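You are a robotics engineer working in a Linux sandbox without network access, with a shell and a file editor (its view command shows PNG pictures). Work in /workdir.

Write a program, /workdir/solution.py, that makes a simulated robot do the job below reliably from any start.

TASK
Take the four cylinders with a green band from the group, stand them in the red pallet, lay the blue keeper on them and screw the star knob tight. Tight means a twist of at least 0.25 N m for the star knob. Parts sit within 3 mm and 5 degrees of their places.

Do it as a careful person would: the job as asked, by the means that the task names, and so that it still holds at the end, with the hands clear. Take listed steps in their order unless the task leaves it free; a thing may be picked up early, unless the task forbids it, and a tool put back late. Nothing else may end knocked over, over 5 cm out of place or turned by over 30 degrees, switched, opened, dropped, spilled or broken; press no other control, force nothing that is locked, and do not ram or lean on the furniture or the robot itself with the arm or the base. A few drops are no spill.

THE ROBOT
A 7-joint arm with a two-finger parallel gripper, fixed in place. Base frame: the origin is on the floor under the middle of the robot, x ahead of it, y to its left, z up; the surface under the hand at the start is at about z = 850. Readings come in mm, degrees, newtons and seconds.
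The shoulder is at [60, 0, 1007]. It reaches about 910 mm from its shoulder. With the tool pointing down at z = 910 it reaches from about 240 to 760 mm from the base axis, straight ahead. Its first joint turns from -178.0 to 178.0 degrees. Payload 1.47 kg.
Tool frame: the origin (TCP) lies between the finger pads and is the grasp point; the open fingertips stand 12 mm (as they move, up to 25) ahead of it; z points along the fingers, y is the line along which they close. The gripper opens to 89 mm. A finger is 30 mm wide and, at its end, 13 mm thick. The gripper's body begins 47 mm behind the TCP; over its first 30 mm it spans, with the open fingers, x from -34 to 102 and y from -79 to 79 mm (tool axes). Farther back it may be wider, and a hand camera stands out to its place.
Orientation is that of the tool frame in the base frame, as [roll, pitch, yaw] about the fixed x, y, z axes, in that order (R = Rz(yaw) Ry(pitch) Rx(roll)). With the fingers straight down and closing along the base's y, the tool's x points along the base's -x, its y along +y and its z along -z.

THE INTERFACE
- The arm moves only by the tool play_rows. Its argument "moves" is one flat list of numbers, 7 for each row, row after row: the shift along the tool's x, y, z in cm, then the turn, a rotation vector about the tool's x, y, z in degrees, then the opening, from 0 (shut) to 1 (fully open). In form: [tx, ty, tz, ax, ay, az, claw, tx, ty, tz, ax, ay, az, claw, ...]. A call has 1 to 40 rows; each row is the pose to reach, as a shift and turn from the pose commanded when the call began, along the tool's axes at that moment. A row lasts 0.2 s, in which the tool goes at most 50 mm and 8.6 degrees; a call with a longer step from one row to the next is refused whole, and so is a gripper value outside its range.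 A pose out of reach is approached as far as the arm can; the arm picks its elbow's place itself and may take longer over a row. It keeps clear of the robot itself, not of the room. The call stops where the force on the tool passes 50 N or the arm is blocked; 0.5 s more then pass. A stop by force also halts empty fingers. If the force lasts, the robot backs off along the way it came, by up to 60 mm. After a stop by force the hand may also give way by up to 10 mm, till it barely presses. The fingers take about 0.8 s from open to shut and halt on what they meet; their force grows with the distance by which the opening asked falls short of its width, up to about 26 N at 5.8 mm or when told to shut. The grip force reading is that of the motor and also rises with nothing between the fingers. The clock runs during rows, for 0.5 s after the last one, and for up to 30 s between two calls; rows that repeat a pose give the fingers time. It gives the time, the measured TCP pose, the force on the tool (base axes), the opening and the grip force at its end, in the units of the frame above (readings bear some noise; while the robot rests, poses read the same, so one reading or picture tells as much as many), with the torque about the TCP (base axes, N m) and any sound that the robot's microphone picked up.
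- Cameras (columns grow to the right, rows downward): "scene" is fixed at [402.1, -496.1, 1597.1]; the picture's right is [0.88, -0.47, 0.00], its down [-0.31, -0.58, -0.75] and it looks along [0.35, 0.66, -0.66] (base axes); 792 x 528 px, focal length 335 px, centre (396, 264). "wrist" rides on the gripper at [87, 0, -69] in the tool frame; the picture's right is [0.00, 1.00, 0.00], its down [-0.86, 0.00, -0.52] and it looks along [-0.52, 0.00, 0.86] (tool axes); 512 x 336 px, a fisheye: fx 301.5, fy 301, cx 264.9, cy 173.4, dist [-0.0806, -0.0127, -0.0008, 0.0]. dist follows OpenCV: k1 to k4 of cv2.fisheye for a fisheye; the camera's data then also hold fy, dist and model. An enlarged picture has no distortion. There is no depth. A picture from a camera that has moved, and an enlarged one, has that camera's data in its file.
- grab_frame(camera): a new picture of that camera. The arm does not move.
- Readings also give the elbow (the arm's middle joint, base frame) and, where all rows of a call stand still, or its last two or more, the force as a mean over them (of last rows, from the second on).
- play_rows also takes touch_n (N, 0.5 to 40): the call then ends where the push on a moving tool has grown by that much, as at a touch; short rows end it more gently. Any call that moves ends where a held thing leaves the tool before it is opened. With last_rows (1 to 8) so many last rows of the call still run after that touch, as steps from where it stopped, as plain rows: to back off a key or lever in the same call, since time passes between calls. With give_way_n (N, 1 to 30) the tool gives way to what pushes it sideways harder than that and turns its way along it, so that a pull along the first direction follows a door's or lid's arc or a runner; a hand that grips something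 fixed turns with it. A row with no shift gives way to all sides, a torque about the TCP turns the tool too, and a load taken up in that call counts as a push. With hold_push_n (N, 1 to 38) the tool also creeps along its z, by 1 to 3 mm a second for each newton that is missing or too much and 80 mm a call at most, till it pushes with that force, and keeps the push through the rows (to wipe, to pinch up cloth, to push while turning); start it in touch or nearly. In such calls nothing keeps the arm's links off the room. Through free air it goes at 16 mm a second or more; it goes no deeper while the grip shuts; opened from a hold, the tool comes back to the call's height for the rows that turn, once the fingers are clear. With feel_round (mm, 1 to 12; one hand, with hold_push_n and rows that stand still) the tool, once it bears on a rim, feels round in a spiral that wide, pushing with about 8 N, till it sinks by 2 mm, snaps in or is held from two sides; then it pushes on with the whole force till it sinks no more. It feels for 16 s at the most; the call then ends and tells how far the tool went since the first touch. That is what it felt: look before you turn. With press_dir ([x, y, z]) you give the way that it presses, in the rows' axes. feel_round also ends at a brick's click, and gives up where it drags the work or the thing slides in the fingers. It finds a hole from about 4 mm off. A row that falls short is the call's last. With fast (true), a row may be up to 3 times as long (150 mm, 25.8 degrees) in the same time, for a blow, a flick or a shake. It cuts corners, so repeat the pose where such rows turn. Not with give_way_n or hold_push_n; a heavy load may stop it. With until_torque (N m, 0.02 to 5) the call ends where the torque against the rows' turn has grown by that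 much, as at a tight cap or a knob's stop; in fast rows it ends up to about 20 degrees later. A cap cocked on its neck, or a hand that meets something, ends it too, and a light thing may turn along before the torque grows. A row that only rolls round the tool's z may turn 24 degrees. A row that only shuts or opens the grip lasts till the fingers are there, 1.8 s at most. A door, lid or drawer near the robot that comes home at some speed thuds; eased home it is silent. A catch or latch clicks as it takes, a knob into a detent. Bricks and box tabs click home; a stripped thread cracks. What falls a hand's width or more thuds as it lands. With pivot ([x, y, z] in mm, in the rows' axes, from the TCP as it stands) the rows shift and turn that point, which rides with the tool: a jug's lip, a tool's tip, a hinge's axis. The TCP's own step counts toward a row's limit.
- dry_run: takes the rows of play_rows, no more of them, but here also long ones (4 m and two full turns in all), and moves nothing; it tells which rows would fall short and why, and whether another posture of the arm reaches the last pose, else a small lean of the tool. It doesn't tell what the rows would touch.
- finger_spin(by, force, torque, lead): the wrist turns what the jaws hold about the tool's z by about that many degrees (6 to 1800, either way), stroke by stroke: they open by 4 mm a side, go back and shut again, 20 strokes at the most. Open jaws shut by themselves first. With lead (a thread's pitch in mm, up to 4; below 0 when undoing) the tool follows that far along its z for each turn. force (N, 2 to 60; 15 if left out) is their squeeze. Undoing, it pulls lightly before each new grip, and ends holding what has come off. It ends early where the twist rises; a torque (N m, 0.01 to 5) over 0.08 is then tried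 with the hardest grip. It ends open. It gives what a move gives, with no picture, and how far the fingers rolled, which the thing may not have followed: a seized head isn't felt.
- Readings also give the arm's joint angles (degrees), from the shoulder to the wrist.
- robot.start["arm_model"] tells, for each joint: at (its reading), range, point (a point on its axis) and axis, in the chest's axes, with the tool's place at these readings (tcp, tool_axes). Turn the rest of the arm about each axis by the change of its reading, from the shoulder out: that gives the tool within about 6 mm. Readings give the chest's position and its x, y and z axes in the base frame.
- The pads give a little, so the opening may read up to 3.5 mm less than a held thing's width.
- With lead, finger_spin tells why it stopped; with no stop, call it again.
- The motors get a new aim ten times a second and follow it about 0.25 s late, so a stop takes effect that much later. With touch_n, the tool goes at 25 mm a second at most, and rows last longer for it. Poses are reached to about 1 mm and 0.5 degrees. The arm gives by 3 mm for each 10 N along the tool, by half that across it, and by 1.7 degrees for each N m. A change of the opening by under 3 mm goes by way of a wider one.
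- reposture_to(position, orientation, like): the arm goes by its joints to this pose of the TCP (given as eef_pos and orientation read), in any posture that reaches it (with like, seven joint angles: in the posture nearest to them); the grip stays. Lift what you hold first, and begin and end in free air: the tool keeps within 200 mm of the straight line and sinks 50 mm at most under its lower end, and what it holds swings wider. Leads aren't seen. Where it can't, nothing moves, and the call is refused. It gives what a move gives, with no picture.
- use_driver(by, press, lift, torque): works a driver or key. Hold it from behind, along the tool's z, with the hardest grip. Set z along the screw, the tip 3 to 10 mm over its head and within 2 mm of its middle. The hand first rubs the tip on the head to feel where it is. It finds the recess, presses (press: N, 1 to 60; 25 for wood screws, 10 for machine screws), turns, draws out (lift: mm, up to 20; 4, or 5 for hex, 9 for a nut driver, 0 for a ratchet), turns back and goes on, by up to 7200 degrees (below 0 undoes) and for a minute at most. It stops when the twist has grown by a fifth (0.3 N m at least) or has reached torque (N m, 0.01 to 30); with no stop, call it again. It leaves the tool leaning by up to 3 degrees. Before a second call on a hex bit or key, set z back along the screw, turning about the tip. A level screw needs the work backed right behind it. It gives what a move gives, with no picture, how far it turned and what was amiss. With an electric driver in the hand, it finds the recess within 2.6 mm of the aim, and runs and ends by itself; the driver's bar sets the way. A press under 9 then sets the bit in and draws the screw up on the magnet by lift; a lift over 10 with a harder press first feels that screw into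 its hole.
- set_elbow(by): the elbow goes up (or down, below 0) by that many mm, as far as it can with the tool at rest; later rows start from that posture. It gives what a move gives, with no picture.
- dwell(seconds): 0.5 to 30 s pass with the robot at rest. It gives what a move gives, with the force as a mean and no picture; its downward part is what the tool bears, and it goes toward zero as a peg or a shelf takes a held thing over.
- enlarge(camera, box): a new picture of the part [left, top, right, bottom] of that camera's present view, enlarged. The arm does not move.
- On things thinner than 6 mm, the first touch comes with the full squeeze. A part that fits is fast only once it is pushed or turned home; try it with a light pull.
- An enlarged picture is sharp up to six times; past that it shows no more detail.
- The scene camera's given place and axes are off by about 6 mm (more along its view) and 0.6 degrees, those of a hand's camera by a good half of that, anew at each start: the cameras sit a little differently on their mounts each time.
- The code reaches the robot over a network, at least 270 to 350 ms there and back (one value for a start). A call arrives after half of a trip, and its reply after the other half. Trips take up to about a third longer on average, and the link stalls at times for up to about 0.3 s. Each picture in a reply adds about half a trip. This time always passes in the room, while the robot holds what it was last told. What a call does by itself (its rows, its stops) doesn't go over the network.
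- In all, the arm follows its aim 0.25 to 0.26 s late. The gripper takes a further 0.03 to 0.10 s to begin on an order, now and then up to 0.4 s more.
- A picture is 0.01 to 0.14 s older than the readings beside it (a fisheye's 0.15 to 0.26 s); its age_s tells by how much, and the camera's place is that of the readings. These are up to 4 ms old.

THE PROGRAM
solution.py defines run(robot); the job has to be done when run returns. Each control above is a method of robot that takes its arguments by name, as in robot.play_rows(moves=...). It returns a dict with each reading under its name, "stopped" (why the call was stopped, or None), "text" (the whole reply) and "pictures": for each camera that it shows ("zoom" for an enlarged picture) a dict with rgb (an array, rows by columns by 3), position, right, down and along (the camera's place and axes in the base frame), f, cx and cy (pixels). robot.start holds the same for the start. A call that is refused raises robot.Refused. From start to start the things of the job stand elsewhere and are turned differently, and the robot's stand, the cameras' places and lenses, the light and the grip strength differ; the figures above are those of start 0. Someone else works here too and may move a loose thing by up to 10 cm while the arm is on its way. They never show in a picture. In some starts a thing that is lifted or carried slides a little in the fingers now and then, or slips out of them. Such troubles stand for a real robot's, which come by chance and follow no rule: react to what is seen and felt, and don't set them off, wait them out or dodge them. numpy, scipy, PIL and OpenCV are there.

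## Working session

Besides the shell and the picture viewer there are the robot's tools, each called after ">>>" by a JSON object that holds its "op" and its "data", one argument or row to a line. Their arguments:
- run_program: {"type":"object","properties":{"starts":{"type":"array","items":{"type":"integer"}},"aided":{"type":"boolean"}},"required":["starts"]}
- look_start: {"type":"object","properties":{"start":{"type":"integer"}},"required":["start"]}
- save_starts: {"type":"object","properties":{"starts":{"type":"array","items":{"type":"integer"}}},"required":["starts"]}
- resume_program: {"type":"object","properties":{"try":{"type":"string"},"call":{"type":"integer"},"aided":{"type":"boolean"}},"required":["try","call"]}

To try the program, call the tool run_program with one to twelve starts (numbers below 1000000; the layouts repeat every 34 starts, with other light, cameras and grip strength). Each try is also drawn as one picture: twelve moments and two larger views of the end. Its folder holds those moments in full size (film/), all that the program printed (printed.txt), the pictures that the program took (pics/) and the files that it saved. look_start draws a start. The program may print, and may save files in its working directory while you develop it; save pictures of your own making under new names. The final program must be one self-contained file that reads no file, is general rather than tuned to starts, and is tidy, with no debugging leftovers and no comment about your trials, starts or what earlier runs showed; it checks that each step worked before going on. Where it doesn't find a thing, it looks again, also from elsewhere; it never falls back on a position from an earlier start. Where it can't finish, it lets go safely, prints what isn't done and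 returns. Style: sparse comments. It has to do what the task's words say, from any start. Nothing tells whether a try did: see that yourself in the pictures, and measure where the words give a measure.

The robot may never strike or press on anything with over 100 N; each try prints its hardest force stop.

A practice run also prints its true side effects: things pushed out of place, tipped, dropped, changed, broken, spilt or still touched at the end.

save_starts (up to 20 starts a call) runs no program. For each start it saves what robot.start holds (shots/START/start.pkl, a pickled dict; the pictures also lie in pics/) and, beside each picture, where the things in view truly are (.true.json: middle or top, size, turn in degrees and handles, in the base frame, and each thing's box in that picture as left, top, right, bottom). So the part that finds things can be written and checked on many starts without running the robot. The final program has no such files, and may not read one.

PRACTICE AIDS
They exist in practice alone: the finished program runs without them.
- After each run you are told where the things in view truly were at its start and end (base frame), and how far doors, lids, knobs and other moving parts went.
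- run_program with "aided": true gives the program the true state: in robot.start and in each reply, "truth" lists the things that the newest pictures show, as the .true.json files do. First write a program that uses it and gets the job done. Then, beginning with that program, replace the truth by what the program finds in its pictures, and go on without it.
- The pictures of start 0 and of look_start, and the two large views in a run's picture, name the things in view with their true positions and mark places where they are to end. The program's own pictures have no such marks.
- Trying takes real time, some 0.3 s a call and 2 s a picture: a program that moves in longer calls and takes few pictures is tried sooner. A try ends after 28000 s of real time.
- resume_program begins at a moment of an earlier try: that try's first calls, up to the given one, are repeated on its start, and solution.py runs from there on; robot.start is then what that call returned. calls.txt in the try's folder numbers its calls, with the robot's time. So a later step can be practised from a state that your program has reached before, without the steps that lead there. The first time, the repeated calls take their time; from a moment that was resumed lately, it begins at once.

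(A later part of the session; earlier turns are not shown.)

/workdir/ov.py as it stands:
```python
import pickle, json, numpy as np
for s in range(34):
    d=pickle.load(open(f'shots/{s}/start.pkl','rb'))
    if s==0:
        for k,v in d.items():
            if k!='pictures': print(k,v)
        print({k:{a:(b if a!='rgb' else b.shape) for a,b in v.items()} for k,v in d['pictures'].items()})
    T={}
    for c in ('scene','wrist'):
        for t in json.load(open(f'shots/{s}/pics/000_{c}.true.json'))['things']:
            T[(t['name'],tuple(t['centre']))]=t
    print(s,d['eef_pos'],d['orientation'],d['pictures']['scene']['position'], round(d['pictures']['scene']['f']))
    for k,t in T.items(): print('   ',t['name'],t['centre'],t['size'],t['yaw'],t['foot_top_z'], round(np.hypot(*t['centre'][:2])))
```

```bash
cd /workdir; cat > mont.py <<'E'
import pickle, json, numpy as np, cv2
for k,rng in enumerate([range(0,6),range(6,12),range(12,18),range(18,24),range(24,30),range(30,34)]):
    ims=[]
    for s in rng:
        d=pickle.load(open(f'shots/{s}/start.pkl','rb'))
        a=d['pictures']['scene']['rgb'].copy()
        cv2.putText(a,str(s),(10,30),0,1,(255,255,0),2)
        ims.append(a)
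    while len(ims)<6: ims.append(ims[0]*0)
    M=np.vstack([np.hstack(ims[i:i+2]) for i in (0,2,4)])
    cv2.imwrite(f'pics/m{k}.png',M[...,::-1])
E
python3 mont.py; python3 -c "
import pickle
d=pickle.load(open('/workdir/shots/0/start.pkl','rb'));print(d.keys())"
```

```text
dict_keys(['stopped', 'text', 'time_s', 'eef_pos', 'orientation', 'contact_force', 'ft_torque', 'opening', 'gripper_force', 'joint angles', 'elbow', 'chest position', 'chest axes', 'pictures'])
```

View /workdir/pics/m0.png

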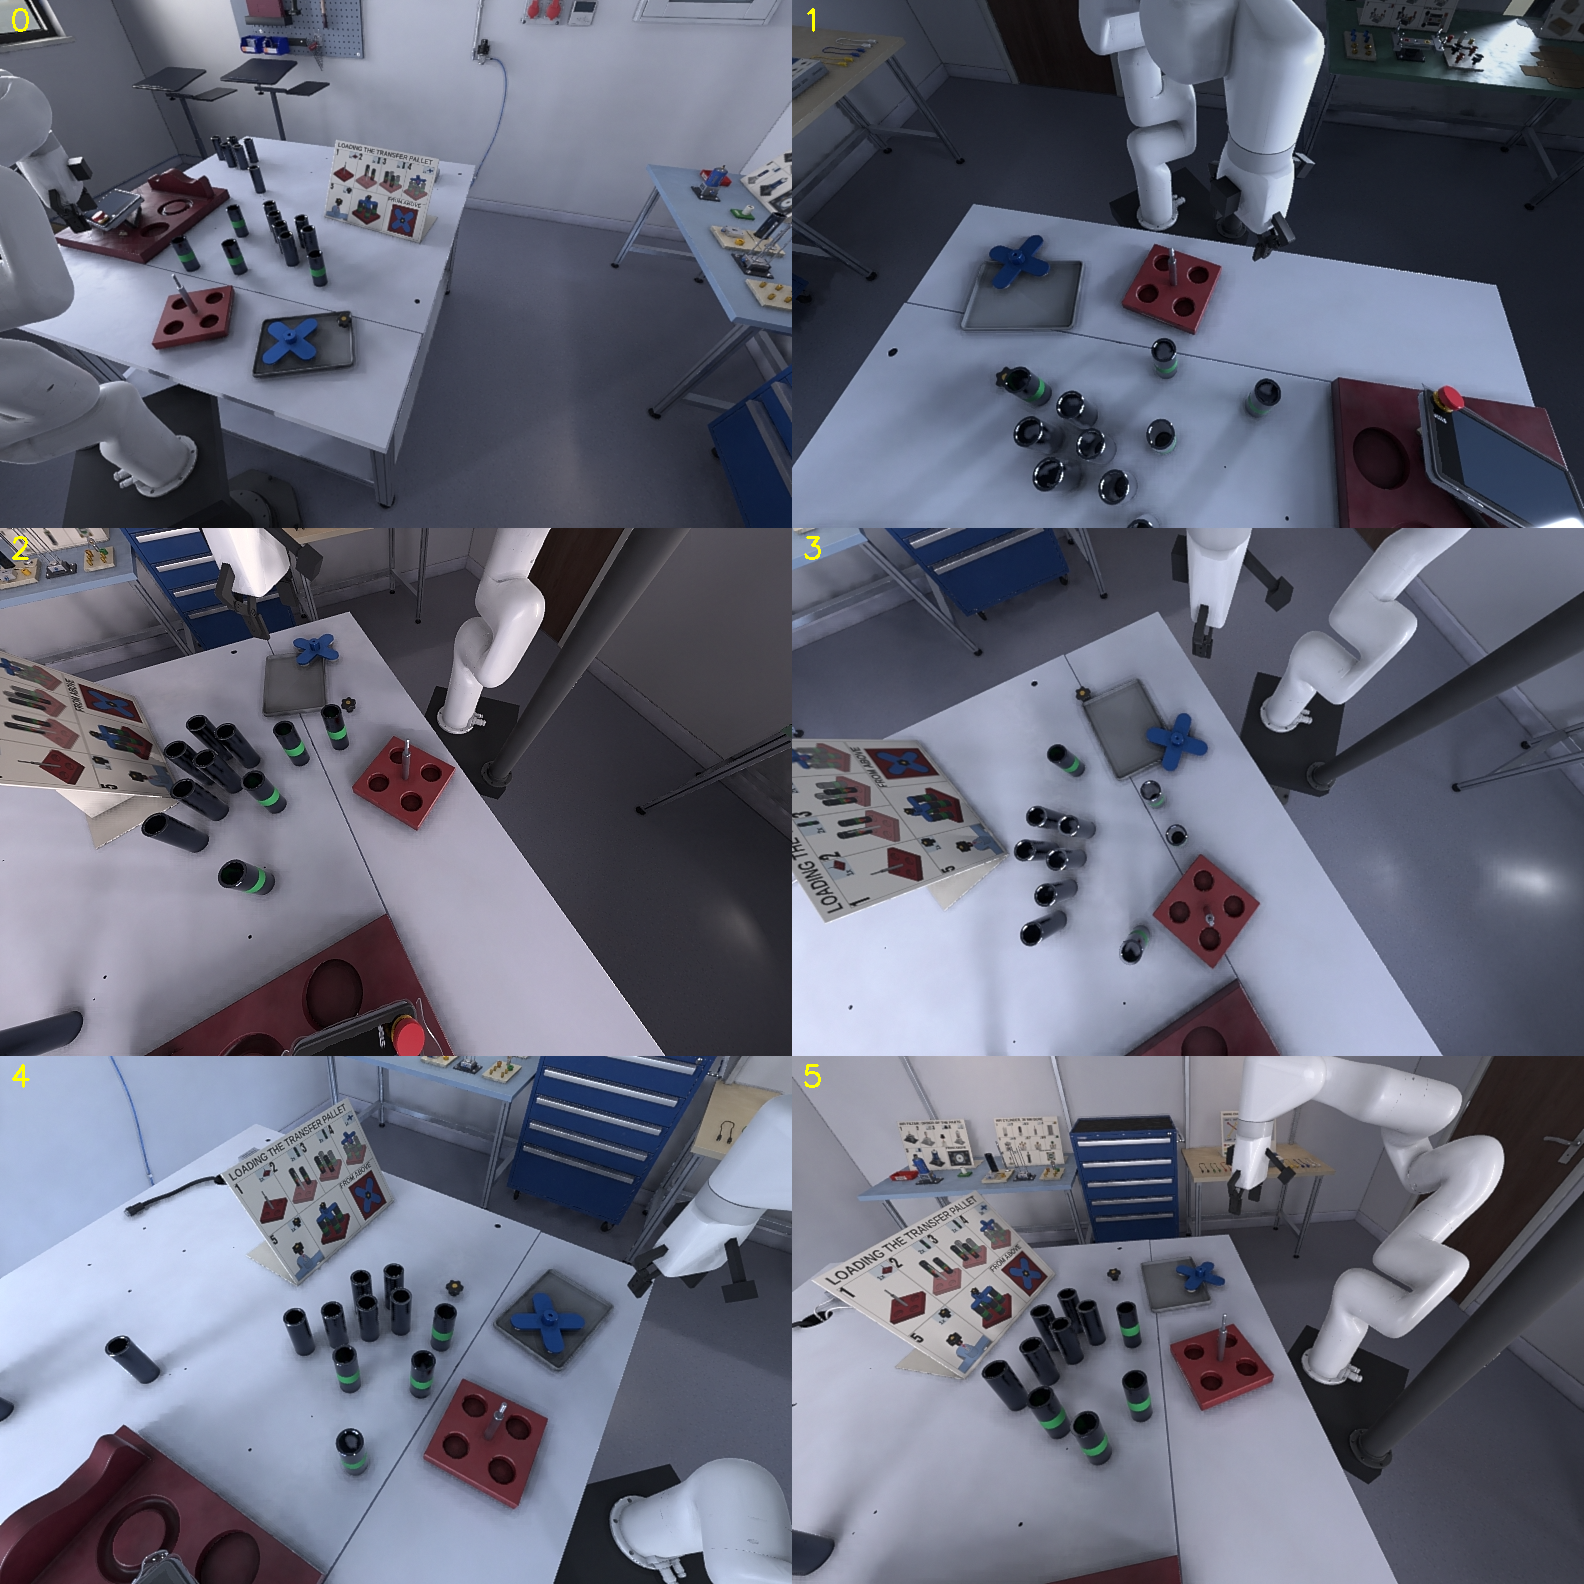

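View /workdir/pics/m2.png

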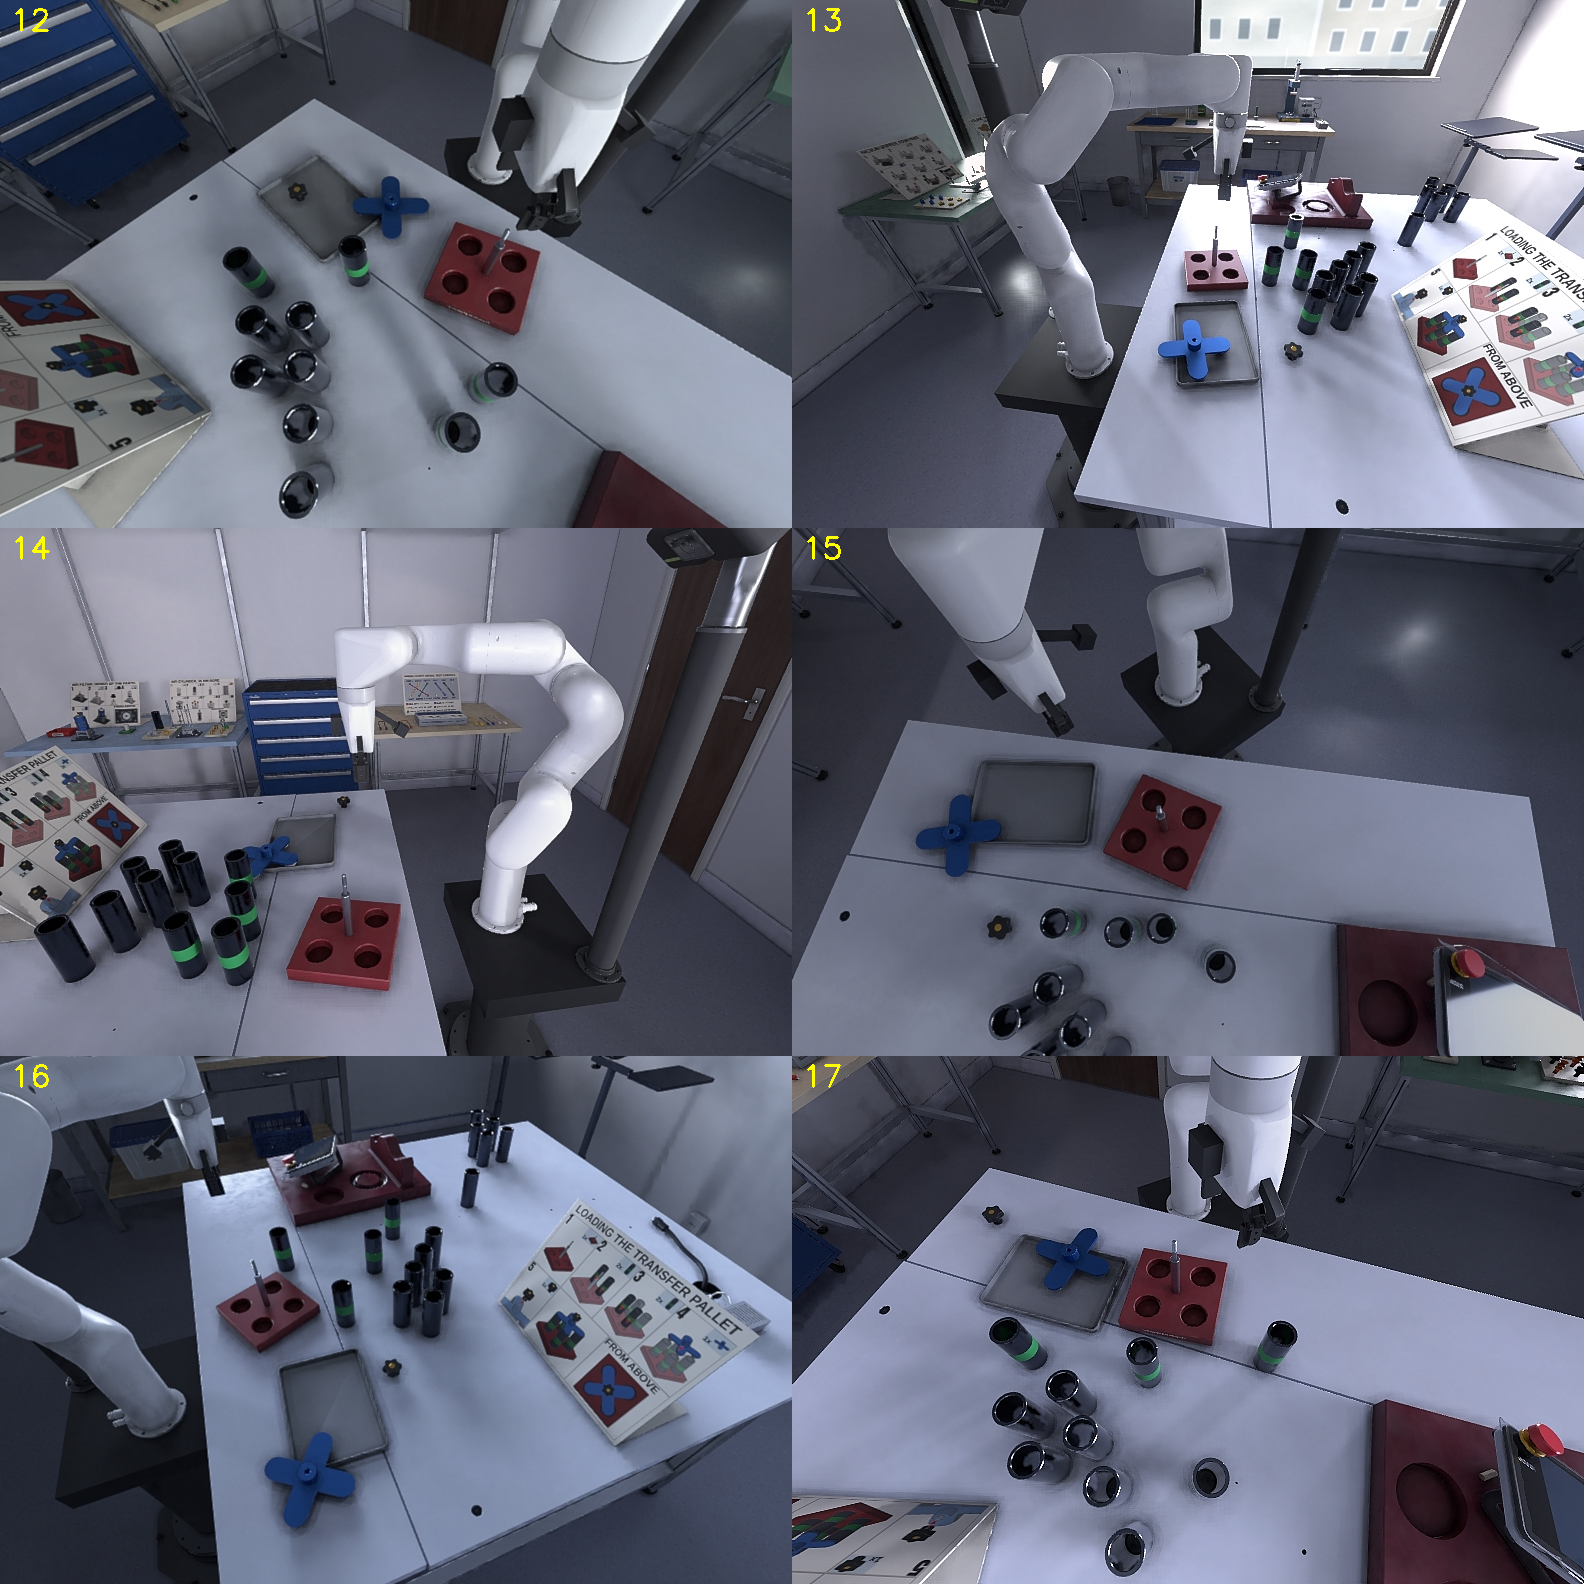

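```bash
cd /workdir; python3 ov.py | sed -n '/^15 /,/^17 /p'; cat > solution.py <<'E'
import pickle
def run(robot):
    print(robot.start.keys())
    print(robot.start.get('arm_model'))
    print(robot.start.get('truth'))
    pickle.dump(robot.start.get('arm_model'),open('arm.pkl','wb'))
    r=robot.enlarge(camera='scene',box=[320,130,452,250])
    r=robot.enlarge(camera='scene',box=[130,265,262,353])
    r=robot.enlarge(camera='scene',box=[240,295,372,383])
    r=robot.enlarge(camera='wrist',box=[160,70,310,220])
    print(r)
    print([x for x in dir(robot) if not x.startswith('_')])
E
```

```text
15 [386.3, 114.0, 1103.9] [180.0, 0.1, 180.0] [ 398.8  498.4 1595.5] 374
    transfer pallet [337.0, 327.0, 936.0] [180.0, 180.0, 172.0] 119.0 [850.0, 1022.0] 470
    banded cylinder [403.0, 578.0, 909.0] [47.0, 47.0, 118.0] -93.0 [850.0, 968.0] 705
    banded cylinder [444.0, 477.0, 909.0] [47.0, 47.0, 118.0] -53.0 [850.0, 968.0] 652
    banded cylinder [501.0, 441.0, 909.0] [47.0, 47.0, 118.0] 133.0 [850.0, 968.0] 667
    banded cylinder [576.0, 367.0, 909.0] [47.0, 47.0, 118.0] 121.0 [850.0, 968.0] 683
    keeper cross [669.0, 86.0, 872.0] [132.0, 132.0, 40.0] -74.0 [849.0, 895.0] 675
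    star knob [684.0, 294.0, 865.0] [44.0, 39.0, 30.0] -169.0 [850.0, 880.0] 745
    keeper tray [517.0, 111.0, 857.0] [250.0, 180.0, 14.0] -38.0 [850.0, 864.0] 529
16 [334.9, 277.4, 1131.9] [-180.0, 0.0, -180.0] [ 401.4 -646.3 1596.6] 407
    transfer pallet [364.0, 112.0, 936.0] [180.0, 180.0, 172.0] 115.0 [850.0, 1022.0] 381
    banded cylinder [662.0, 173.0, 909.0] [47.0, 47.0, 118.0] 63.0 [850.0, 968.0] 684
    banded cylinder [439.0, 272.0, 909.0] [47.0, 47.0, 118.0] 174.0 [850.0, 968.0] 516
    banded cylinder [532.0, 18.0, 909.0] [47.0, 47.0, 118.0] -154.0 [850.0, 968.0] 532
    banded cylinder [763.0, 295.0, 909.0] [47.0, 47.0, 118.0] 107.0 [850.0, 968.0] 818
    keeper cross [360.0, -329.0, 872.0] [132.0, 132.0, 40.0] 100.0 [849.0, 895.0] 488
    star knob [581.0, -168.0, 865.0] [44.0, 39.0, 30.0] 171.0 [850.0, 880.0] 605
17 [195.8, 374.9, 1108.8] [180.0, 0.1, -179.9] [ 398.7  647.6 1435.8] 336
```

>>> {"op": "run_program", "data": {
  "starts": [0],
  "aided": true
}}

```text
start 0: the program ran to its end; ended at 2 s after 4 calls; force stops 0; side effects: none; picture: runs/003_start0/film.png
truly, at the start (base frame, mm): transfer pallet middle [186.0, 324.0, 936.0], turned 77.0 degrees; banded cylinder middle [324.0, 483.0, 909.0], turned 151.0 degrees; banded cylinder middle [544.0, 306.0, 909.0], turned 142.0 degrees; banded cylinder middle [363.0, 696.0, 909.0], turned 90.0 degrees; banded cylinder middle [184.0, 575.0, 909.0], turned -93.0 degrees; keeper cross middle [403.0, 110.0, 874.0], turned -20.0 degrees; star knob middle [549.0, 103.0, 869.0], turned -30.0 degrees
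truly, at the end (base frame, mm): transfer pallet middle [186.0, 324.0, 936.0], turned 77.0 degrees; banded cylinder middle [324.0, 483.0, 909.0], turned 151.0 degrees; banded cylinder middle [544.0, 306.0, 909.0], turned 142.0 degrees; banded cylinder middle [363.0, 696.0, 909.0], turned 90.0 degrees; banded cylinder middle [184.0, 575.0, 909.0], turned -93.0 degrees; keeper cross middle [403.0, 110.0, 874.0], turned -20.0 degrees; star knob middle [549.0, 103.0, 869.0], turned -30.0 degrees
op_z': [854.0, 884.0]}]
{'stopped': None, 'text': '3.10 times; it has an f, cx and cy of its own', '3.10 times; it has an f, cx and cy of its own': '', 'truth': [{'name': 'transfer pallet', 'centre': [186.0, 324.0, 936.0], 'size': [180.0, 180.0, 172.0], 'yaw': 77.0, 'tilt': 0, 'foot_top_z': [850.0, 1022.0]}, {'name': 'banded cylinder', 'centre': [324.0, 483.0, 909.0], 'size': [47.0, 47.0, 118.0], 'yaw': 151.0, 'tilt': 0, 'foot_top_z': [850.0, 968.0]}, {'name': 'banded cylinder', 'centre': [544.0, 306.0, 909.0], 'size': [47.0, 47.0, 118.0], 'yaw': 142.0, 'tilt': 0, 'foot_top_z': [850.0, 968.0]}, {'name': 'banded cylinder', 'centre': [363.0, 696.0, 909.0], 'size': [47.0, 47.0, 118.0], 'yaw': 90.0, 'tilt': 0, 'foot_top_z': [850.0, 968.0]}, {'name': 'banded cylinder', 'centre': [184.0, 575.0, 909.0], 'size': [47.0, 47.0, 118.0], 'yaw': -93.0, 'tilt': 0, 'foot_top_z': [850.0, 968.0]}, {'name': 'keeper cross', 'centre': [403.0, 110.0, 874.0], 'size': [132.0, 132.0, 40.0], 'yaw': -20.0, 'tilt': 0, 'foot_top_z': [854.0, 894.0]}, {'name': 'star knob', 'centre': [549.0, 103.0, 869.0], 'size': [44.0, 39.0, 30.0], 'yaw': -30.0, 'tilt': 0, 'foot_top_z': [854.0, 884.0]}], 'pictures': {'zoom': {'position': array([  -5.3,  381.5, 1268.4]), 'right': array([4.0e-04, 1.0e+00, 1.2e-03]), 'down': array([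 0.8551, -0.001 ,  0.5185]), 'along': array([ 0.5185,  0.0009, -0.8551]), 'f': 933.9, 'cx': 362.9, 'cy': 357.7, 'age_s': 0.219, 'rgb': array([[[152, 168, 198],
        [152, 169, 198],
        [153, 170, 200],
        ...,
        [154, 171, 199],
        [153, 169, 198],
        [154, 169, 198]],

       [[154, 169, 199],
        [151, 168, 197],
        [153, 169, 199],
        ...,
        [155, 171, 199],
        [155, 170, 198],
        [156, 170, 198]],

       [[155, 171, 200],
        [154, 170, 200],
        [154, 170, 199],
        ...,
        [154, 169, 198],
        [156, 171, 199],
        [156, 171, 199]],

       ...,

       [[106, 118, 133],
        [108, 121, 137],
        [109, 123, 139],
        ...,
        [ 62,  72,  89],
        [ 54,  64,  80],
        [ 46,  56,  72]],

       [[ 95, 105, 121],
        [ 97, 110, 125],
        [100, 113, 129],
        ...,
        [ 64,  74,  91],
        [ 58,  67,  83],
        [ 51,  60,  76]],

       [[ 78,  87, 103],
        [ 82,  93, 108],
        [ 87,  99, 115],
        ...,
        [ 67,  76,  93],
        [ 59,  69,  84],
        [ 51,  62,  76]]], shape=(512, 512, 3), dtype=uint8)}}}
['Refused', 'start']
```

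```bash
cd /workdir; ls -R runs/003_start0; head -c 3000 runs/003_start0/printed.txt; cat runs/003_start0/calls.txt
```

```text
runs/003_start0:
arm.pkl
calls.txt
film
film.png
pics
printed.txt
solution.py

runs/003_start0/film:
00_0s.png
01_0s.png
02_0s.png
03_0s.png
04_0s.png
05_0s.png
06_2s.png
07_2s.png
08_2s.png
09_2s.png
10_2s.png
11_2s.png

runs/003_start0/pics:
000_scene.json
000_scene.png
000_wrist.json
000_wrist.png
001_zoom.json
001_zoom.png
002_zoom.json
002_zoom.png
003_zoom.json
003_zoom.png
004_zoom.json
004_zoom.png
dict_keys(['stopped', 'text', 'time_s', 'eef_pos', 'orientation', 'contact_force', 'ft_torque', 'opening', 'gripper_force', 'joint angles', 'elbow', 'chest position', 'chest axes', 'truth', 'pictures', 'arm_model'])
{'at': [86.49, -12.83, 0.33, 91.89, 0.07, 100.93, -93.2], 'range': [[-175.0, 175.0], [-116.0, 118.0], [-175.0, 175.0], [-3.0, 181.0], [-175.0, 175.0], [-95.0, 178.0], [-175.0, 175.0]], 'point': [[60.0, 0.0, 0.0], [60.0, 0.0, 0.0], [56.0, -64.9, 285.7], [58.9, -13.8, 297.3], [76.6, 307.3, 438.4], [76.6, 307.3, 438.4], [80.8, 383.2, 341.4]], 'axis': [[0.0, 0.0, 1.0], [-0.9981, 0.0613, 0.0], [-0.0136, -0.2216, 0.9751], [-0.9984, 0.0558, -0.0013], [0.0545, 0.9803, 0.1897], [-0.9985, 0.0555, 0.0], [0.0, 0.0, -1.0]], 'slides': [False, False, False, False, False, False, False], 'tcp': [80.8, 383.2, 191.6], 'tool_axes': [[-1.0, -0.0003, 0.0], [-0.0003, 1.0, 0.0], [0.0, 0.0, -1.0]]}
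[{'name': 'transfer pallet', 'centre': [186.0, 324.0, 936.0], 'size': [180.0, 180.0, 172.0], 'yaw': 77.0, 'tilt': 0, 'foot_top_z': [850.0, 1022.0]}, {'name': 'banded cylinder', 'centre': [324.0, 483.0, 909.0], 'size': [47.0, 47.0, 118.0], 'yaw': 151.0, 'tilt': 0, 'foot_top_z': [850.0, 968.0]}, {'name': 'banded cylinder', 'centre': [544.0, 306.0, 909.0], 'size': [47.0, 47.0, 118.0], 'yaw': 142.0, 'tilt': 0, 'foot_top_z': [850.0, 968.0]}, {'name': 'banded cylinder', 'centre': [363.0, 696.0, 909.0], 'size': [47.0, 47.0, 118.0], 'yaw': 90.0, 'tilt': 0, 'foot_top_z': [850.0, 968.0]}, {'name': 'banded cylinder', 'centre': [184.0, 575.0, 909.0], 'size': [47.0, 47.0, 118.0], 'yaw': -93.0, 'tilt': 0, 'foot_top_z': [850.0, 968.0]}, {'name': 'keeper cross', 'centre': [403.0, 110.0, 874.0], 'size': [132.0, 132.0, 40.0], 'yaw': -20.0, 'tilt': 0, 'foot_top_z': [854.0, 894.0]}, {'name': 'star knob', 'centre': [549.0, 103.0, 869.0], 'size': [44.0, 39.0, 30.0], 'yaw': -30.0, 'tilt': 0, 'foot_top_z': [854.0, 884.0]}]
{'stopped': None, 'text': '3.10 times; it has an f, cx and cy of its own', '3.10 times; it has an f, cx and cy of its own': '', 'truth': [{'name': 'transfer pallet', 'centre': [186.0, 324.0, 936.0], 'size': [180.0, 180.0, 172.0], 'yaw': 77.0, 'tilt': 0, 'foot_top_z': [850.0, 1022.0]}, {'name': 'banded cylinder', 'centre': [324.0, 483.0, 909.0], 'size': [47.0, 47.0, 118.0], 'yaw': 151.0, 'tilt': 0, 'foot_top_z': [850.0, 968.0]}, {'name': 'banded cylinder', 'centre': [544.0, 306.0, 909.0], 'size': [47.0, 47.0, 118.0], 'yaw': 142.0, 'tilt': 0, 'foot_top_z': [850.0, 968.0]}, {'name': 'banded cylinder', 'centre': [363.0, 696.0, 909.0], 'size': [47.0, 47.0, 118.0], 'yaw': 90.0, 'tilt': 0, 'foot_top_z': [850.0, 968.0]}, {'name': 'banded cylinder', 'centre': [184.0, 575.0, 909.0], 'size':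 [47.0, 47.0, 118.0], 'yaw': -93.0, 'tilt': 0, 'foot_top_z': [850.0, 968.0]}, {'name': 'keeper cross', 'centre': [403.0, 110.0, 874.0], 'size': [132.0, 132.0, 40.0], 'yaw': -20.0, 'tilt': 0, 'foot_top_z': [854.0, 894.0]}, {'name': 'star knob', 'centre': [549.0, 103.0, 869.0], 'size': [44.0, 39.1 0.2 s enlarge
2 0.6 s enlarge
3 1.1 s enlarge
4 1.6 s enlarge
```

```bash
cd /workdir; python3 -c "
import cv2,numpy as np
ims=[cv2.imread(f'runs/003_start0/pics/00{i}_zoom.png') for i in (1,2,3,4)]
print([i.shape for i in ims])
H=max(i.shape[0] for i in ims);W=max(i.shape[1] for i in ims)
ims=[cv2.copyMakeBorder(i,0,H-i.shape[0],0,W-i.shape[1],0) for i in ims]
cv2.imwrite('pics/z.png',np.vstack([np.hstack(ims[:2]),np.hstack(ims[2:])]))"; cat runs/003_start0/pics/001_zoom.json
```

```text
[(528, 792, 3), (528, 792, 3), (528, 792, 3), (512, 512, 3)]
{"position": [402.1, -496.1, 1597.1], "right": [0.8846, -0.4664, 0.0], "down": [-0.3078, -0.5838, -0.7513], "along": [0.3504, 0.6646, -0.6599], "f": 1475.8, "cx": 440.0, "cy": 589.6, "age_s": 0.035}
```

View /workdir/pics/z.png

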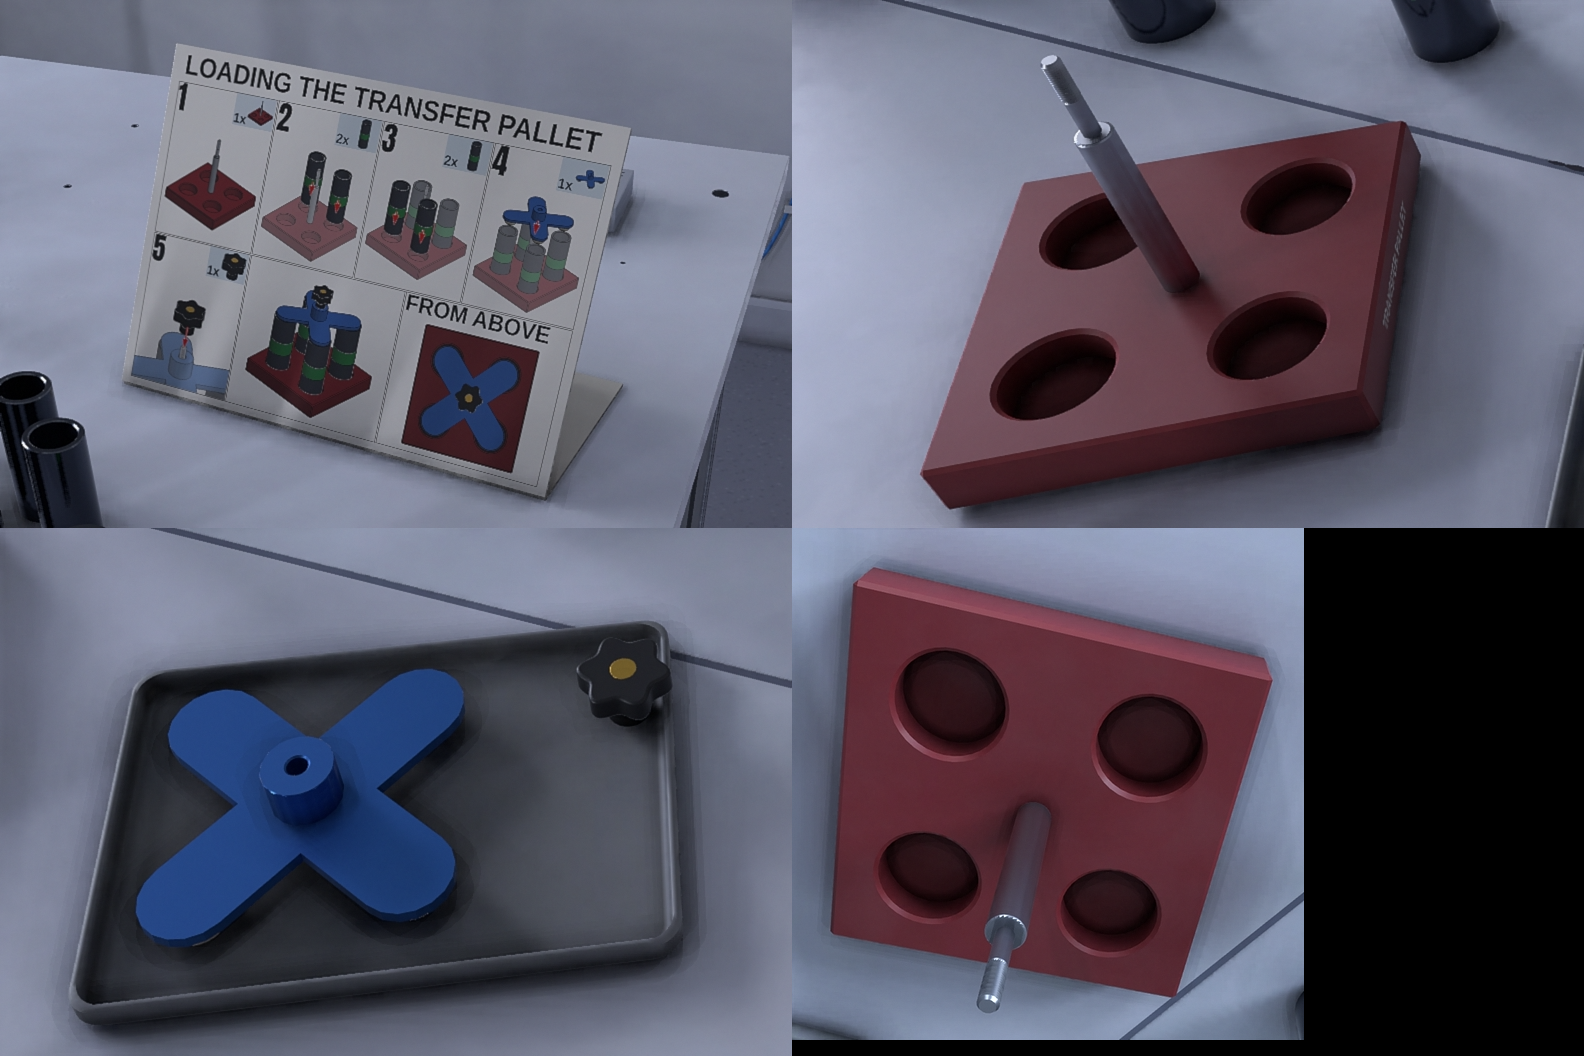

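View /workdir/runs/003_start0/film.png

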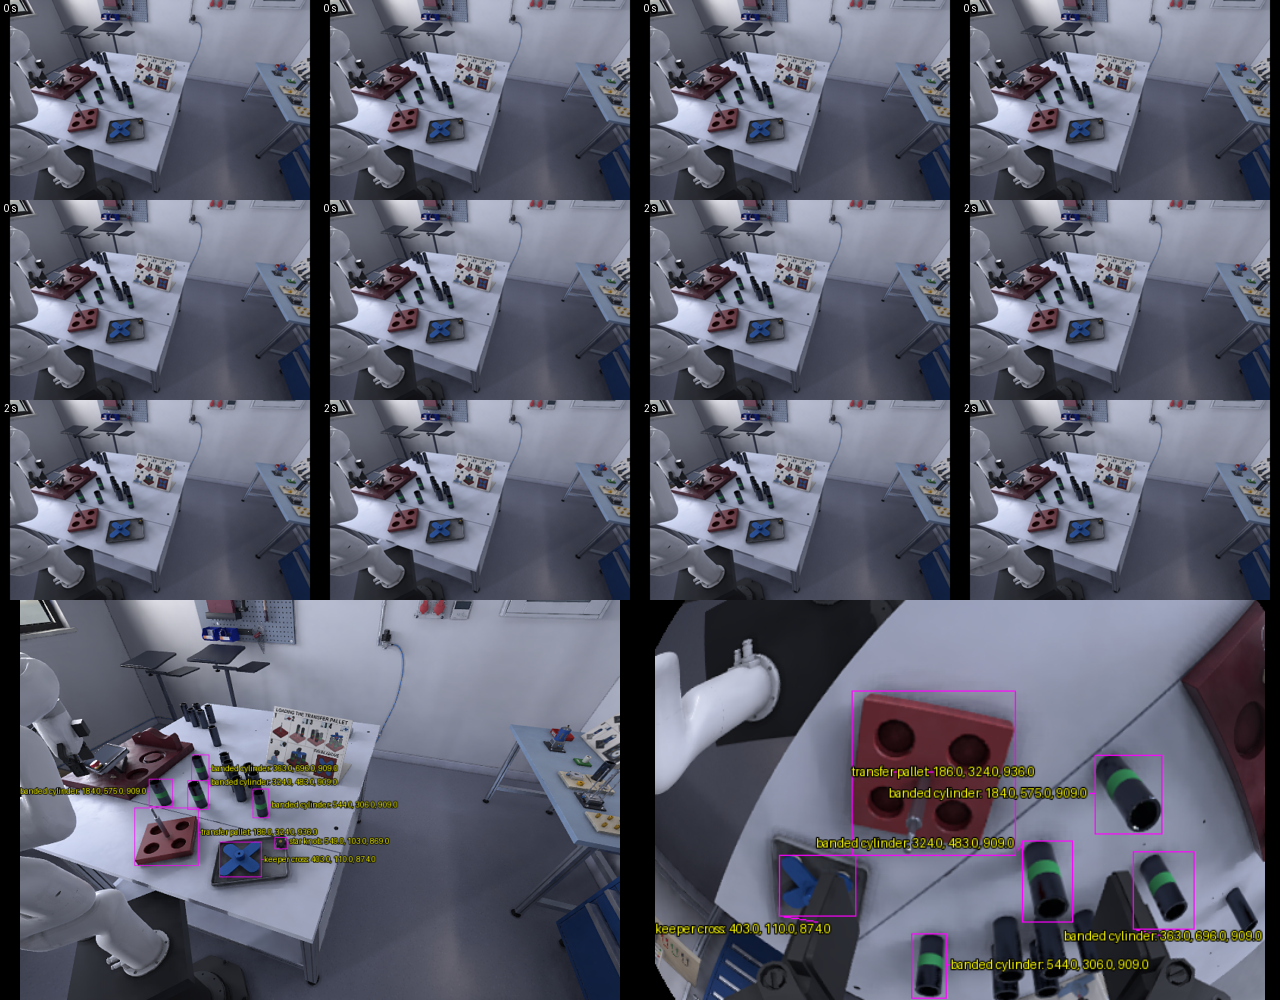

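```bash
mkdir -p /workdir/dev; cd /workdir/dev; cat > base0.py <<'E'
import pickle, time
import numpy as np, cv2
from scipy.spatial.transform import Rotation as Rot
np.set_printoptions(precision=2, suppress=True, linewidth=160)

def down(yaw, tilt=0.0):
    """yaw: heading of the tool's -x (where the camera looks); tilt leans the fingers that way."""
    return (Rot.from_euler('z', yaw, degrees=True) * Rot.from_euler('y', 180 - tilt, degrees=True)).as_matrix()

class Arm:
    def __init__(s, robot):
        s.r = robot; s.take(robot.start); s.claw = min(1, robot.start['opening']/88.8); s.log=[]
    def take(s, r):
        s.last = r
        s.p = np.array(r['eef_pos'], float)
        s.R = Rot.from_euler('xyz', r['orientation'], degrees=True).as_matrix()
        return r
    def rows(s, p, R, claw, step=45, ang=8):
        d = s.R.T @ (np.array(p, float) - s.p)
        w = Rot.from_matrix(s.R.T @ R).as_rotvec(degrees=True)
        n = max(1, int(np.ceil(max(np.linalg.norm(d)/step, np.linalg.norm(w)/ang))))
        return [[*(d*k/n/10), *(w*k/n), claw] for k in range(1, n+1)]
    def go(s, p, R=None, claw=None, step=45, hold=1, **kw):
        if R is None: R = s.R
        if claw is not None: s.claw = claw
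        rows = s.rows(p, R, s.claw, step)
        rows += [rows[-1]]*hold
        t=time.time()
        r = s.take(s.r.play_rows(moves=[float(v) for q in rows for v in q], **kw))
        e = Rot.from_matrix(R.T@s.R).as_rotvec(degrees=True)
        print('go', np.array(p), 'err', s.p-p, e, 'F', r['contact_force'], 'T', r['ft_torque'], 'open', r['opening'], r['gripper_force'], 'stop', r['stopped'], 't', r['time_s'], list(r.get('pictures',{})), 'q', r['joint angles'])
        return r
    def shot(s, cam='wrist', box=None, tag=''):
        r = s.r.grab_frame(camera=cam) if box is None else s.r.enlarge(camera=cam, box=[float(b) for b in box])
        pic = r['pictures'][cam if box is None else 'zoom']
        s.log.append(dict(pic=dict(pic), p=s.p.copy(), R=s.R.copy(), cam=cam, tag=tag, truth=r.get('truth'), opening=s.last['opening']))
        return pic
    def save(s):
        pickle.dump(s.log, open('log.pkl','wb'))
def thing(robot, name):
    return [t for t in robot.start['truth'] if t['name']==name]
E
cat > e1.py <<'E'
def run(robot):
    a = Arm(robot)
    sc = robot.start['pictures']['scene']
    def zoom_at(P, half):
        d = np.array(P)-sc['position']; z = d@sc['along']
        u = sc['cx']+sc['f']*(d@sc['right'])/z; v = sc['cy']+sc['f']*(d@sc['down'])/z
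        h = half*sc['f']/z
        return a.shot('scene',[u-1.5*h,v-h,u+1.5*h,v+h])
    r=a.go([400,250,1250], down(0)); print(r['text'])
    for yaw in (0,90):
        a.go([400,250,1250], down(yaw), claw=1, hold=4); zoom_at(a.p+[0,0,80],130)
        a.shot()
    for c in (0.75,0.53,0.3,0):
        a.go([400,250,1250], down(90), claw=c, hold=5); zoom_at(a.p+[0,0,80],130)
        a.shot()
    r=robot.dry_run(moves=[-50,0,0,0,0,0,1]); print(r)
    r=robot.dwell(seconds=1); print(r['text'])
    a.save()
E
cat base0.py e1.py > ../solution.py
```

```text
(no output)
```

>>> {"op": "run_program", "data": {
  "starts": [14],
  "aided": true
}}

```text
start 14: the program ran to its end; ended at 26 s after 21 calls; force stops 0; side effects: none; picture: runs/004_start14/film.png
truly, at the start (base frame, mm): transfer pallet middle [427.0, 135.0, 936.0], turned -15.0 degrees; banded cylinder middle [657.0, -26.0, 909.0], turned 44.0 degrees; banded cylinder middle [628.0, 80.0, 909.0], turned 75.0 degrees; banded cylinder middle [710.0, 149.0, 909.0], turned 127.0 degrees; banded cylinder middle [623.0, 175.0, 909.0], turned -164.0 degrees; keeper cross middle [628.0, -155.0, 873.0], turned -70.0 degrees; star knob middle [434.0, -417.0, 865.0], turned 48.0 degrees; keeper tray middle [548.0, -230.0, 857.0], turned -90.0 degrees; black cylinder middle [760.0, -33.0, 909.0], turned 21.0 degrees
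truly, at the end (base frame, mm): transfer pallet middle [427.0, 135.0, 936.0], turned -15.0 degrees; banded cylinder middle [657.0, -26.0, 909.0], turned 44.0 degrees; banded cylinder middle [628.0, 80.0, 909.0], turned 75.0 degrees; banded cylinder middle [710.0, 149.0, 909.0], turned 127.0 degrees; banded cylinder middle [623.0, 175.0, 909.0], turned -164.0 degrees; keeper cross middle [628.0, -155.0, 873.0], turned -70.0 degrees; star knob middle [434.0, -417.0, 865.0], turned 48.0 degrees
.8, 57.4, 64.6, 51.2, 130.1, 90.4]
go [ 400  250 1250] err [-0.5  1.3  0.8] [-0.2 -0.1 -0.4] F [-0.6, -0.3, -0.2] T [0.02, 0.04, -0.02] open 66.7 0.0 stop None t 13.1 [] q [-87.7, -43.8, 58.6, 62.7, 51.2, 130.9, 90.7]
go [ 400  250 1250] err [ 0.6 -1.4  0.7] [-0.3 -0.1  0.1] F [0.1, -0.9, 0.3] T [0.0, 0.02, 0.01] open 46.8 0.0 stop None t 16.3 [] q [-87.8, -43.7, 58.6, 62.7, 51.2, 130.9, 91.1]
go [ 400  250 1250] err [-1.2  1.  -1.9] [0.2 0.  0.1] F [0.3, 0.1, 0.1] T [-0.01, 0.0, -0.01] open 26.8 0.1 stop None t 19.4 [] q [-86.9, -44.4, 57.9, 63.7, 51.2, 130.3, 90.9]
go [ 400  250 1250] err [ 2.  -0.3  0.7] [0.2 0.  0.1] F [0.3, 0.3, 0.2] T [-0.01, -0.02, -0.03] open 0.0 22.9 stop None t 22.6 [] q [-87.7, -43.9, 58.5, 62.8, 51.2, 130.5, 91.0]
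{'stopped': None, 'text': 'would fall short: row 1 (row 1: the arm is stretched; short by 387.0 mm and 0.0 degrees; no clear posture reaches the last pose from here)', 'would fall short': 'row 1 (row 1: the arm is stretched; short by 387.0 mm and 0.0 degrees; no clear posture reaches the last pose from here)', 'truth': [{'name': 'transfer pallet', 'centre': [427.0, 135.0, 936.0], 'size': [180.0, 180.0, 172.0], 'yaw': -15.0, 'tilt': 0, 'foot_top_z': [850.0, 1022.0]}, {'name': 'banded cylinder', 'centre': [657.0, -26.0, 909.0], 'size': [47.0, 47.0, 118.0], 'yaw': 44.0, 'tilt': 0, 'foot_top_z': [850.0, 968.0]}, {'name': 'banded cylinder', 'centre': [628.0, 80.0, 909.0], 'size': [47.0, 47.0, 118.0], 'yaw': 75.0, 'tilt': 0, 'foot_top_z': [850.0, 968.0]}, {'name': 'banded cylinder', 'centre': [710.0, 149.0, 909.0], 'size': [47.0, 47.0, 118.0], 'yaw': 127.0, 'tilt': 0, 'foot_top_z': [850.0, 968.0]}, {'name': 'banded cylinder', 'centre': [623.0, 175.0, 909.0], 'size': [47.0, 47.0, 118.0], 'yaw': -164.0, 'tilt': 0, 'foot_top_z': [850.0, 968.0]}, {'name': 'keeper cross', 'centre': [628.0, -155.0, 873.0], 'size': [132.0, 132.0, 40.0], 'yaw': -70.0, 'tilt': 3, 'foot_top_z': [849.0, 896.0]}, {'name': 'star knob', 'centre': [434.0, -417.0, 865.0], 'size': [44.0, 39.0, 30.0], 'yaw': 48.0, 'tilt': 0, 'foot_top_z': [850.0, 880.0]}], 'pictures': {}}
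time_s: 25.8
eef_pos: [402.0, 249.7, 1250.7]
orientation: [-179.8, 0.0, -90.1]
contact_force: [0.5, 0.1, 0.1]
mean force: [0.12, -0.23, 0.09]
ft_torque: [0.03, 0.0, -0.03]
opening: 0.0
gripper_force: 22.8
joint angles: [-87.7, -43.9, 58.5, 62.8, 51.2, 130.5, 91.0]
elbow: [96.1, 186.0, 1236.2]
chest position: [0.5, 0.3, 1007.6]
chest axes: [[1.0, 0.0, 0.0], [0.0, 1.0, 0.0], [0.0, 0.0, 1.0]]
```

```bash
cd /workdir; head -c 2800 runs/004_start14/printed.txt; ls runs/004_start14/pics; cat > dev/sheet.py <<'E'
import sys,cv2,numpy as np
def sheet(ims,out,cols=3,scale=1.0):
    H=max(i.shape[0] for i in ims);W=max(i.shape[1] for i in ims)
    ims=[cv2.copyMakeBorder(i,0,H-i.shape[0],0,W-i.shape[1],0) for i in ims]
    while len(ims)%cols: ims.append(ims[0]*0)
    M=np.vstack([np.hstack(ims[i:i+cols]) for i in range(0,len(ims),cols)])
    if scale!=1: M=cv2.resize(M,None,fx=scale,fy=scale,interpolation=cv2.INTER_AREA if scale<1 else cv2.INTER_CUBIC)
    cv2.imwrite(out,M)
if __name__=='__main__':
    ims=[]
    for f in sys.argv[4:]:
        i=cv2.imread(f); cv2.putText(i,f.split('/')[-1][:-4],(5,18),0,.55,(0,255,255),1); ims.append(i)
    sheet(ims,sys.argv[1],int(sys.argv[2]),float(sys.argv[3]))
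E
python3 dev/sheet.py pics/a.png 2 1 runs/004_start14/pics/*zoom.png;python3 dev/sheet.py pics/b.png 3 1 runs/004_start14/pics/*wrist.png
```

```text
go [ 400  250 1250] err [ 0.8 -1.6  3.5] [-0.2  0.   0. ] F [-0.5, 1.5, 0.1] T [0.02, 0.01, 0.02] open 89.2 0.1 stop None t 2.9 [] q [-96.6, -51.4, 48.1, 60.8, 63.9, 139.4, 175.3]
time_s: 2.9
eef_pos: [400.8, 248.4, 1253.5]
orientation: [179.8, 0.0, 180.0]
contact_force: [-0.5, 1.5, 0.1]
ft_torque: [0.02, 0.01, 0.02]
opening: 89.2
gripper_force: 0.1
joint angles: [-96.6, -51.4, 48.1, 60.8, 63.9, 139.4, 175.3]
elbow: [124.6, 203.0, 1216.8]
joints allow a turn about the tool's z of: [0.0, -360.0]
chest position: [0.5, 0.3, 1007.6]
chest axes: [[1.0, 0.0, 0.0], [0.0, 1.0, 0.0], [0.0, 0.0, 1.0]]
go [ 400  250 1250] err [-0.3  0.2 -0.1] [ 0.2 -0.1  0. ] F [-0.1, -0.2, -0.6] T [0.01, 0.03, 0.04] open 89.2 0.1 stop None t 4.8 [] q [-96.0, -52.1, 47.9, 61.4, 63.6, 139.2, 175.2]
go [ 400  250 1250] err [-0.9 -0.4 -3.8] [0.2 0.  0.2] F [-0.1, -0.4, 0.3] T [0.0, -0.02, -0.04] open 89.2 0.1 stop None t 9.9 [] q [-86.5, -44.8, 57.4, 64.6, 51.2, 130.1, 90.4]
go [ 400  250 1250] err [-0.5  1.3  0.8] [-0.2 -0.1 -0.4] F [-0.6, -0.3, -0.2] T [0.02, 0.04, -0.02] open 66.7 0.0 stop None t 13.1 [] q [-87.7, -43.8, 58.6, 62.7, 51.2, 130.9, 90.7]
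go [ 400  250 1250] err [ 0.6 -1.4  0.7] [-0.3 -0.1  0.1] F [0.1, -0.9, 0.3] T [0.0, 0.02, 0.01] open 46.8 0.0 stop None t 16.3 [] q [-87.8, -43.7, 58.6, 62.7, 51.2, 130.9, 91.1]
go [ 400  250 1250] err [-1.2  1.  -1.9] [0.2 0.  0.1] F [0.3, 0.1, 0.1] T [-0.01, 0.0, -0.01] open 26.8 0.1 stop None t 19.4 [] q [-86.9, -44.4, 57.9, 63.7, 51.2, 130.3, 90.9]
go [ 400  250 1250] err [ 2.  -0.3  0.7] [0.2 0.  0.1] F [0.3, 0.3, 0.2] T [-0.01, -0.02, -0.03] open 0.0 22.9 stop None t 22.6 [] q [-87.7, -43.9, 58.5, 62.8, 51.2, 130.5, 91.0]
{'stopped': None, 'text': 'would fall short: row 1 (row 1: the arm is stretched; short by 387.0 mm and 0.0 degrees; no clear posture reaches the last pose from here)', 'would fall short': 'row 1 (row 1: the arm is stretched; short by 387.0 mm and 0.0 degrees; no clear posture reaches the last pose from here)', 'truth': [{'name': 'transfer pallet', 'centre': [427.0, 135.0, 936.0], 'size': [180.0, 180.0, 172.0], 'yaw': -15.0, 'tilt': 0, 'foot_top_z': [850.0, 1022.0]}, {'name': 'banded cylinder', 'centre': [657.0, -26.0, 909.0], 'size': [47.0, 47.0, 118.0], 'yaw': 44.0, 'tilt': 0, 'foot_top_z': [850.0, 968.0]}, {'name': 'banded cylinder', 'centre': [628.0, 80.0, 909.0], 'size': [47.0, 47.0, 118.0], 'yaw': 75.0, 'tilt': 0, 'foot_top_z': [850.0, 968.0]}, {'name': 'banded cylinder', 'centre': [710.0, 149.0, 909.0], 'size': [47.0, 47.0, 118.0], 'yaw': 127.0, 'tilt': 0, 'foot_top_z': [850.0, 968.0]}, {'name': 'banded cylinder', 'centre': [623.0, 175.0, 909.0], 'size': [47.0, 47.0, 118.0], 'yaw': -164.0, 'tilt': 0, 'foot_top_z': [850.0, 968.0]}, {'name': 'keeper cross', 'centre': [628.0, -155.0, 873.0], 'size': [13000_scene.json
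000_scene.png
000_wrist.json
000_wrist.png
003_zoom.json
003_zoom.png
005_wrist.json
005_wrist.png
007_zoom.json
007_zoom.png
008_wrist.json
008_wrist.png
011_zoom.json
011_zoom.png
012_wrist.json
012_wrist.png
015_zoom.json
015_zoom.png
016_wrist.json
016_wrist.png
018_zoom.json
018_zoom.png
019_wrist.json
019_wrist.png
022_zoom.json
022_zoom.png
023_wrist.json
023_wrist.png
```

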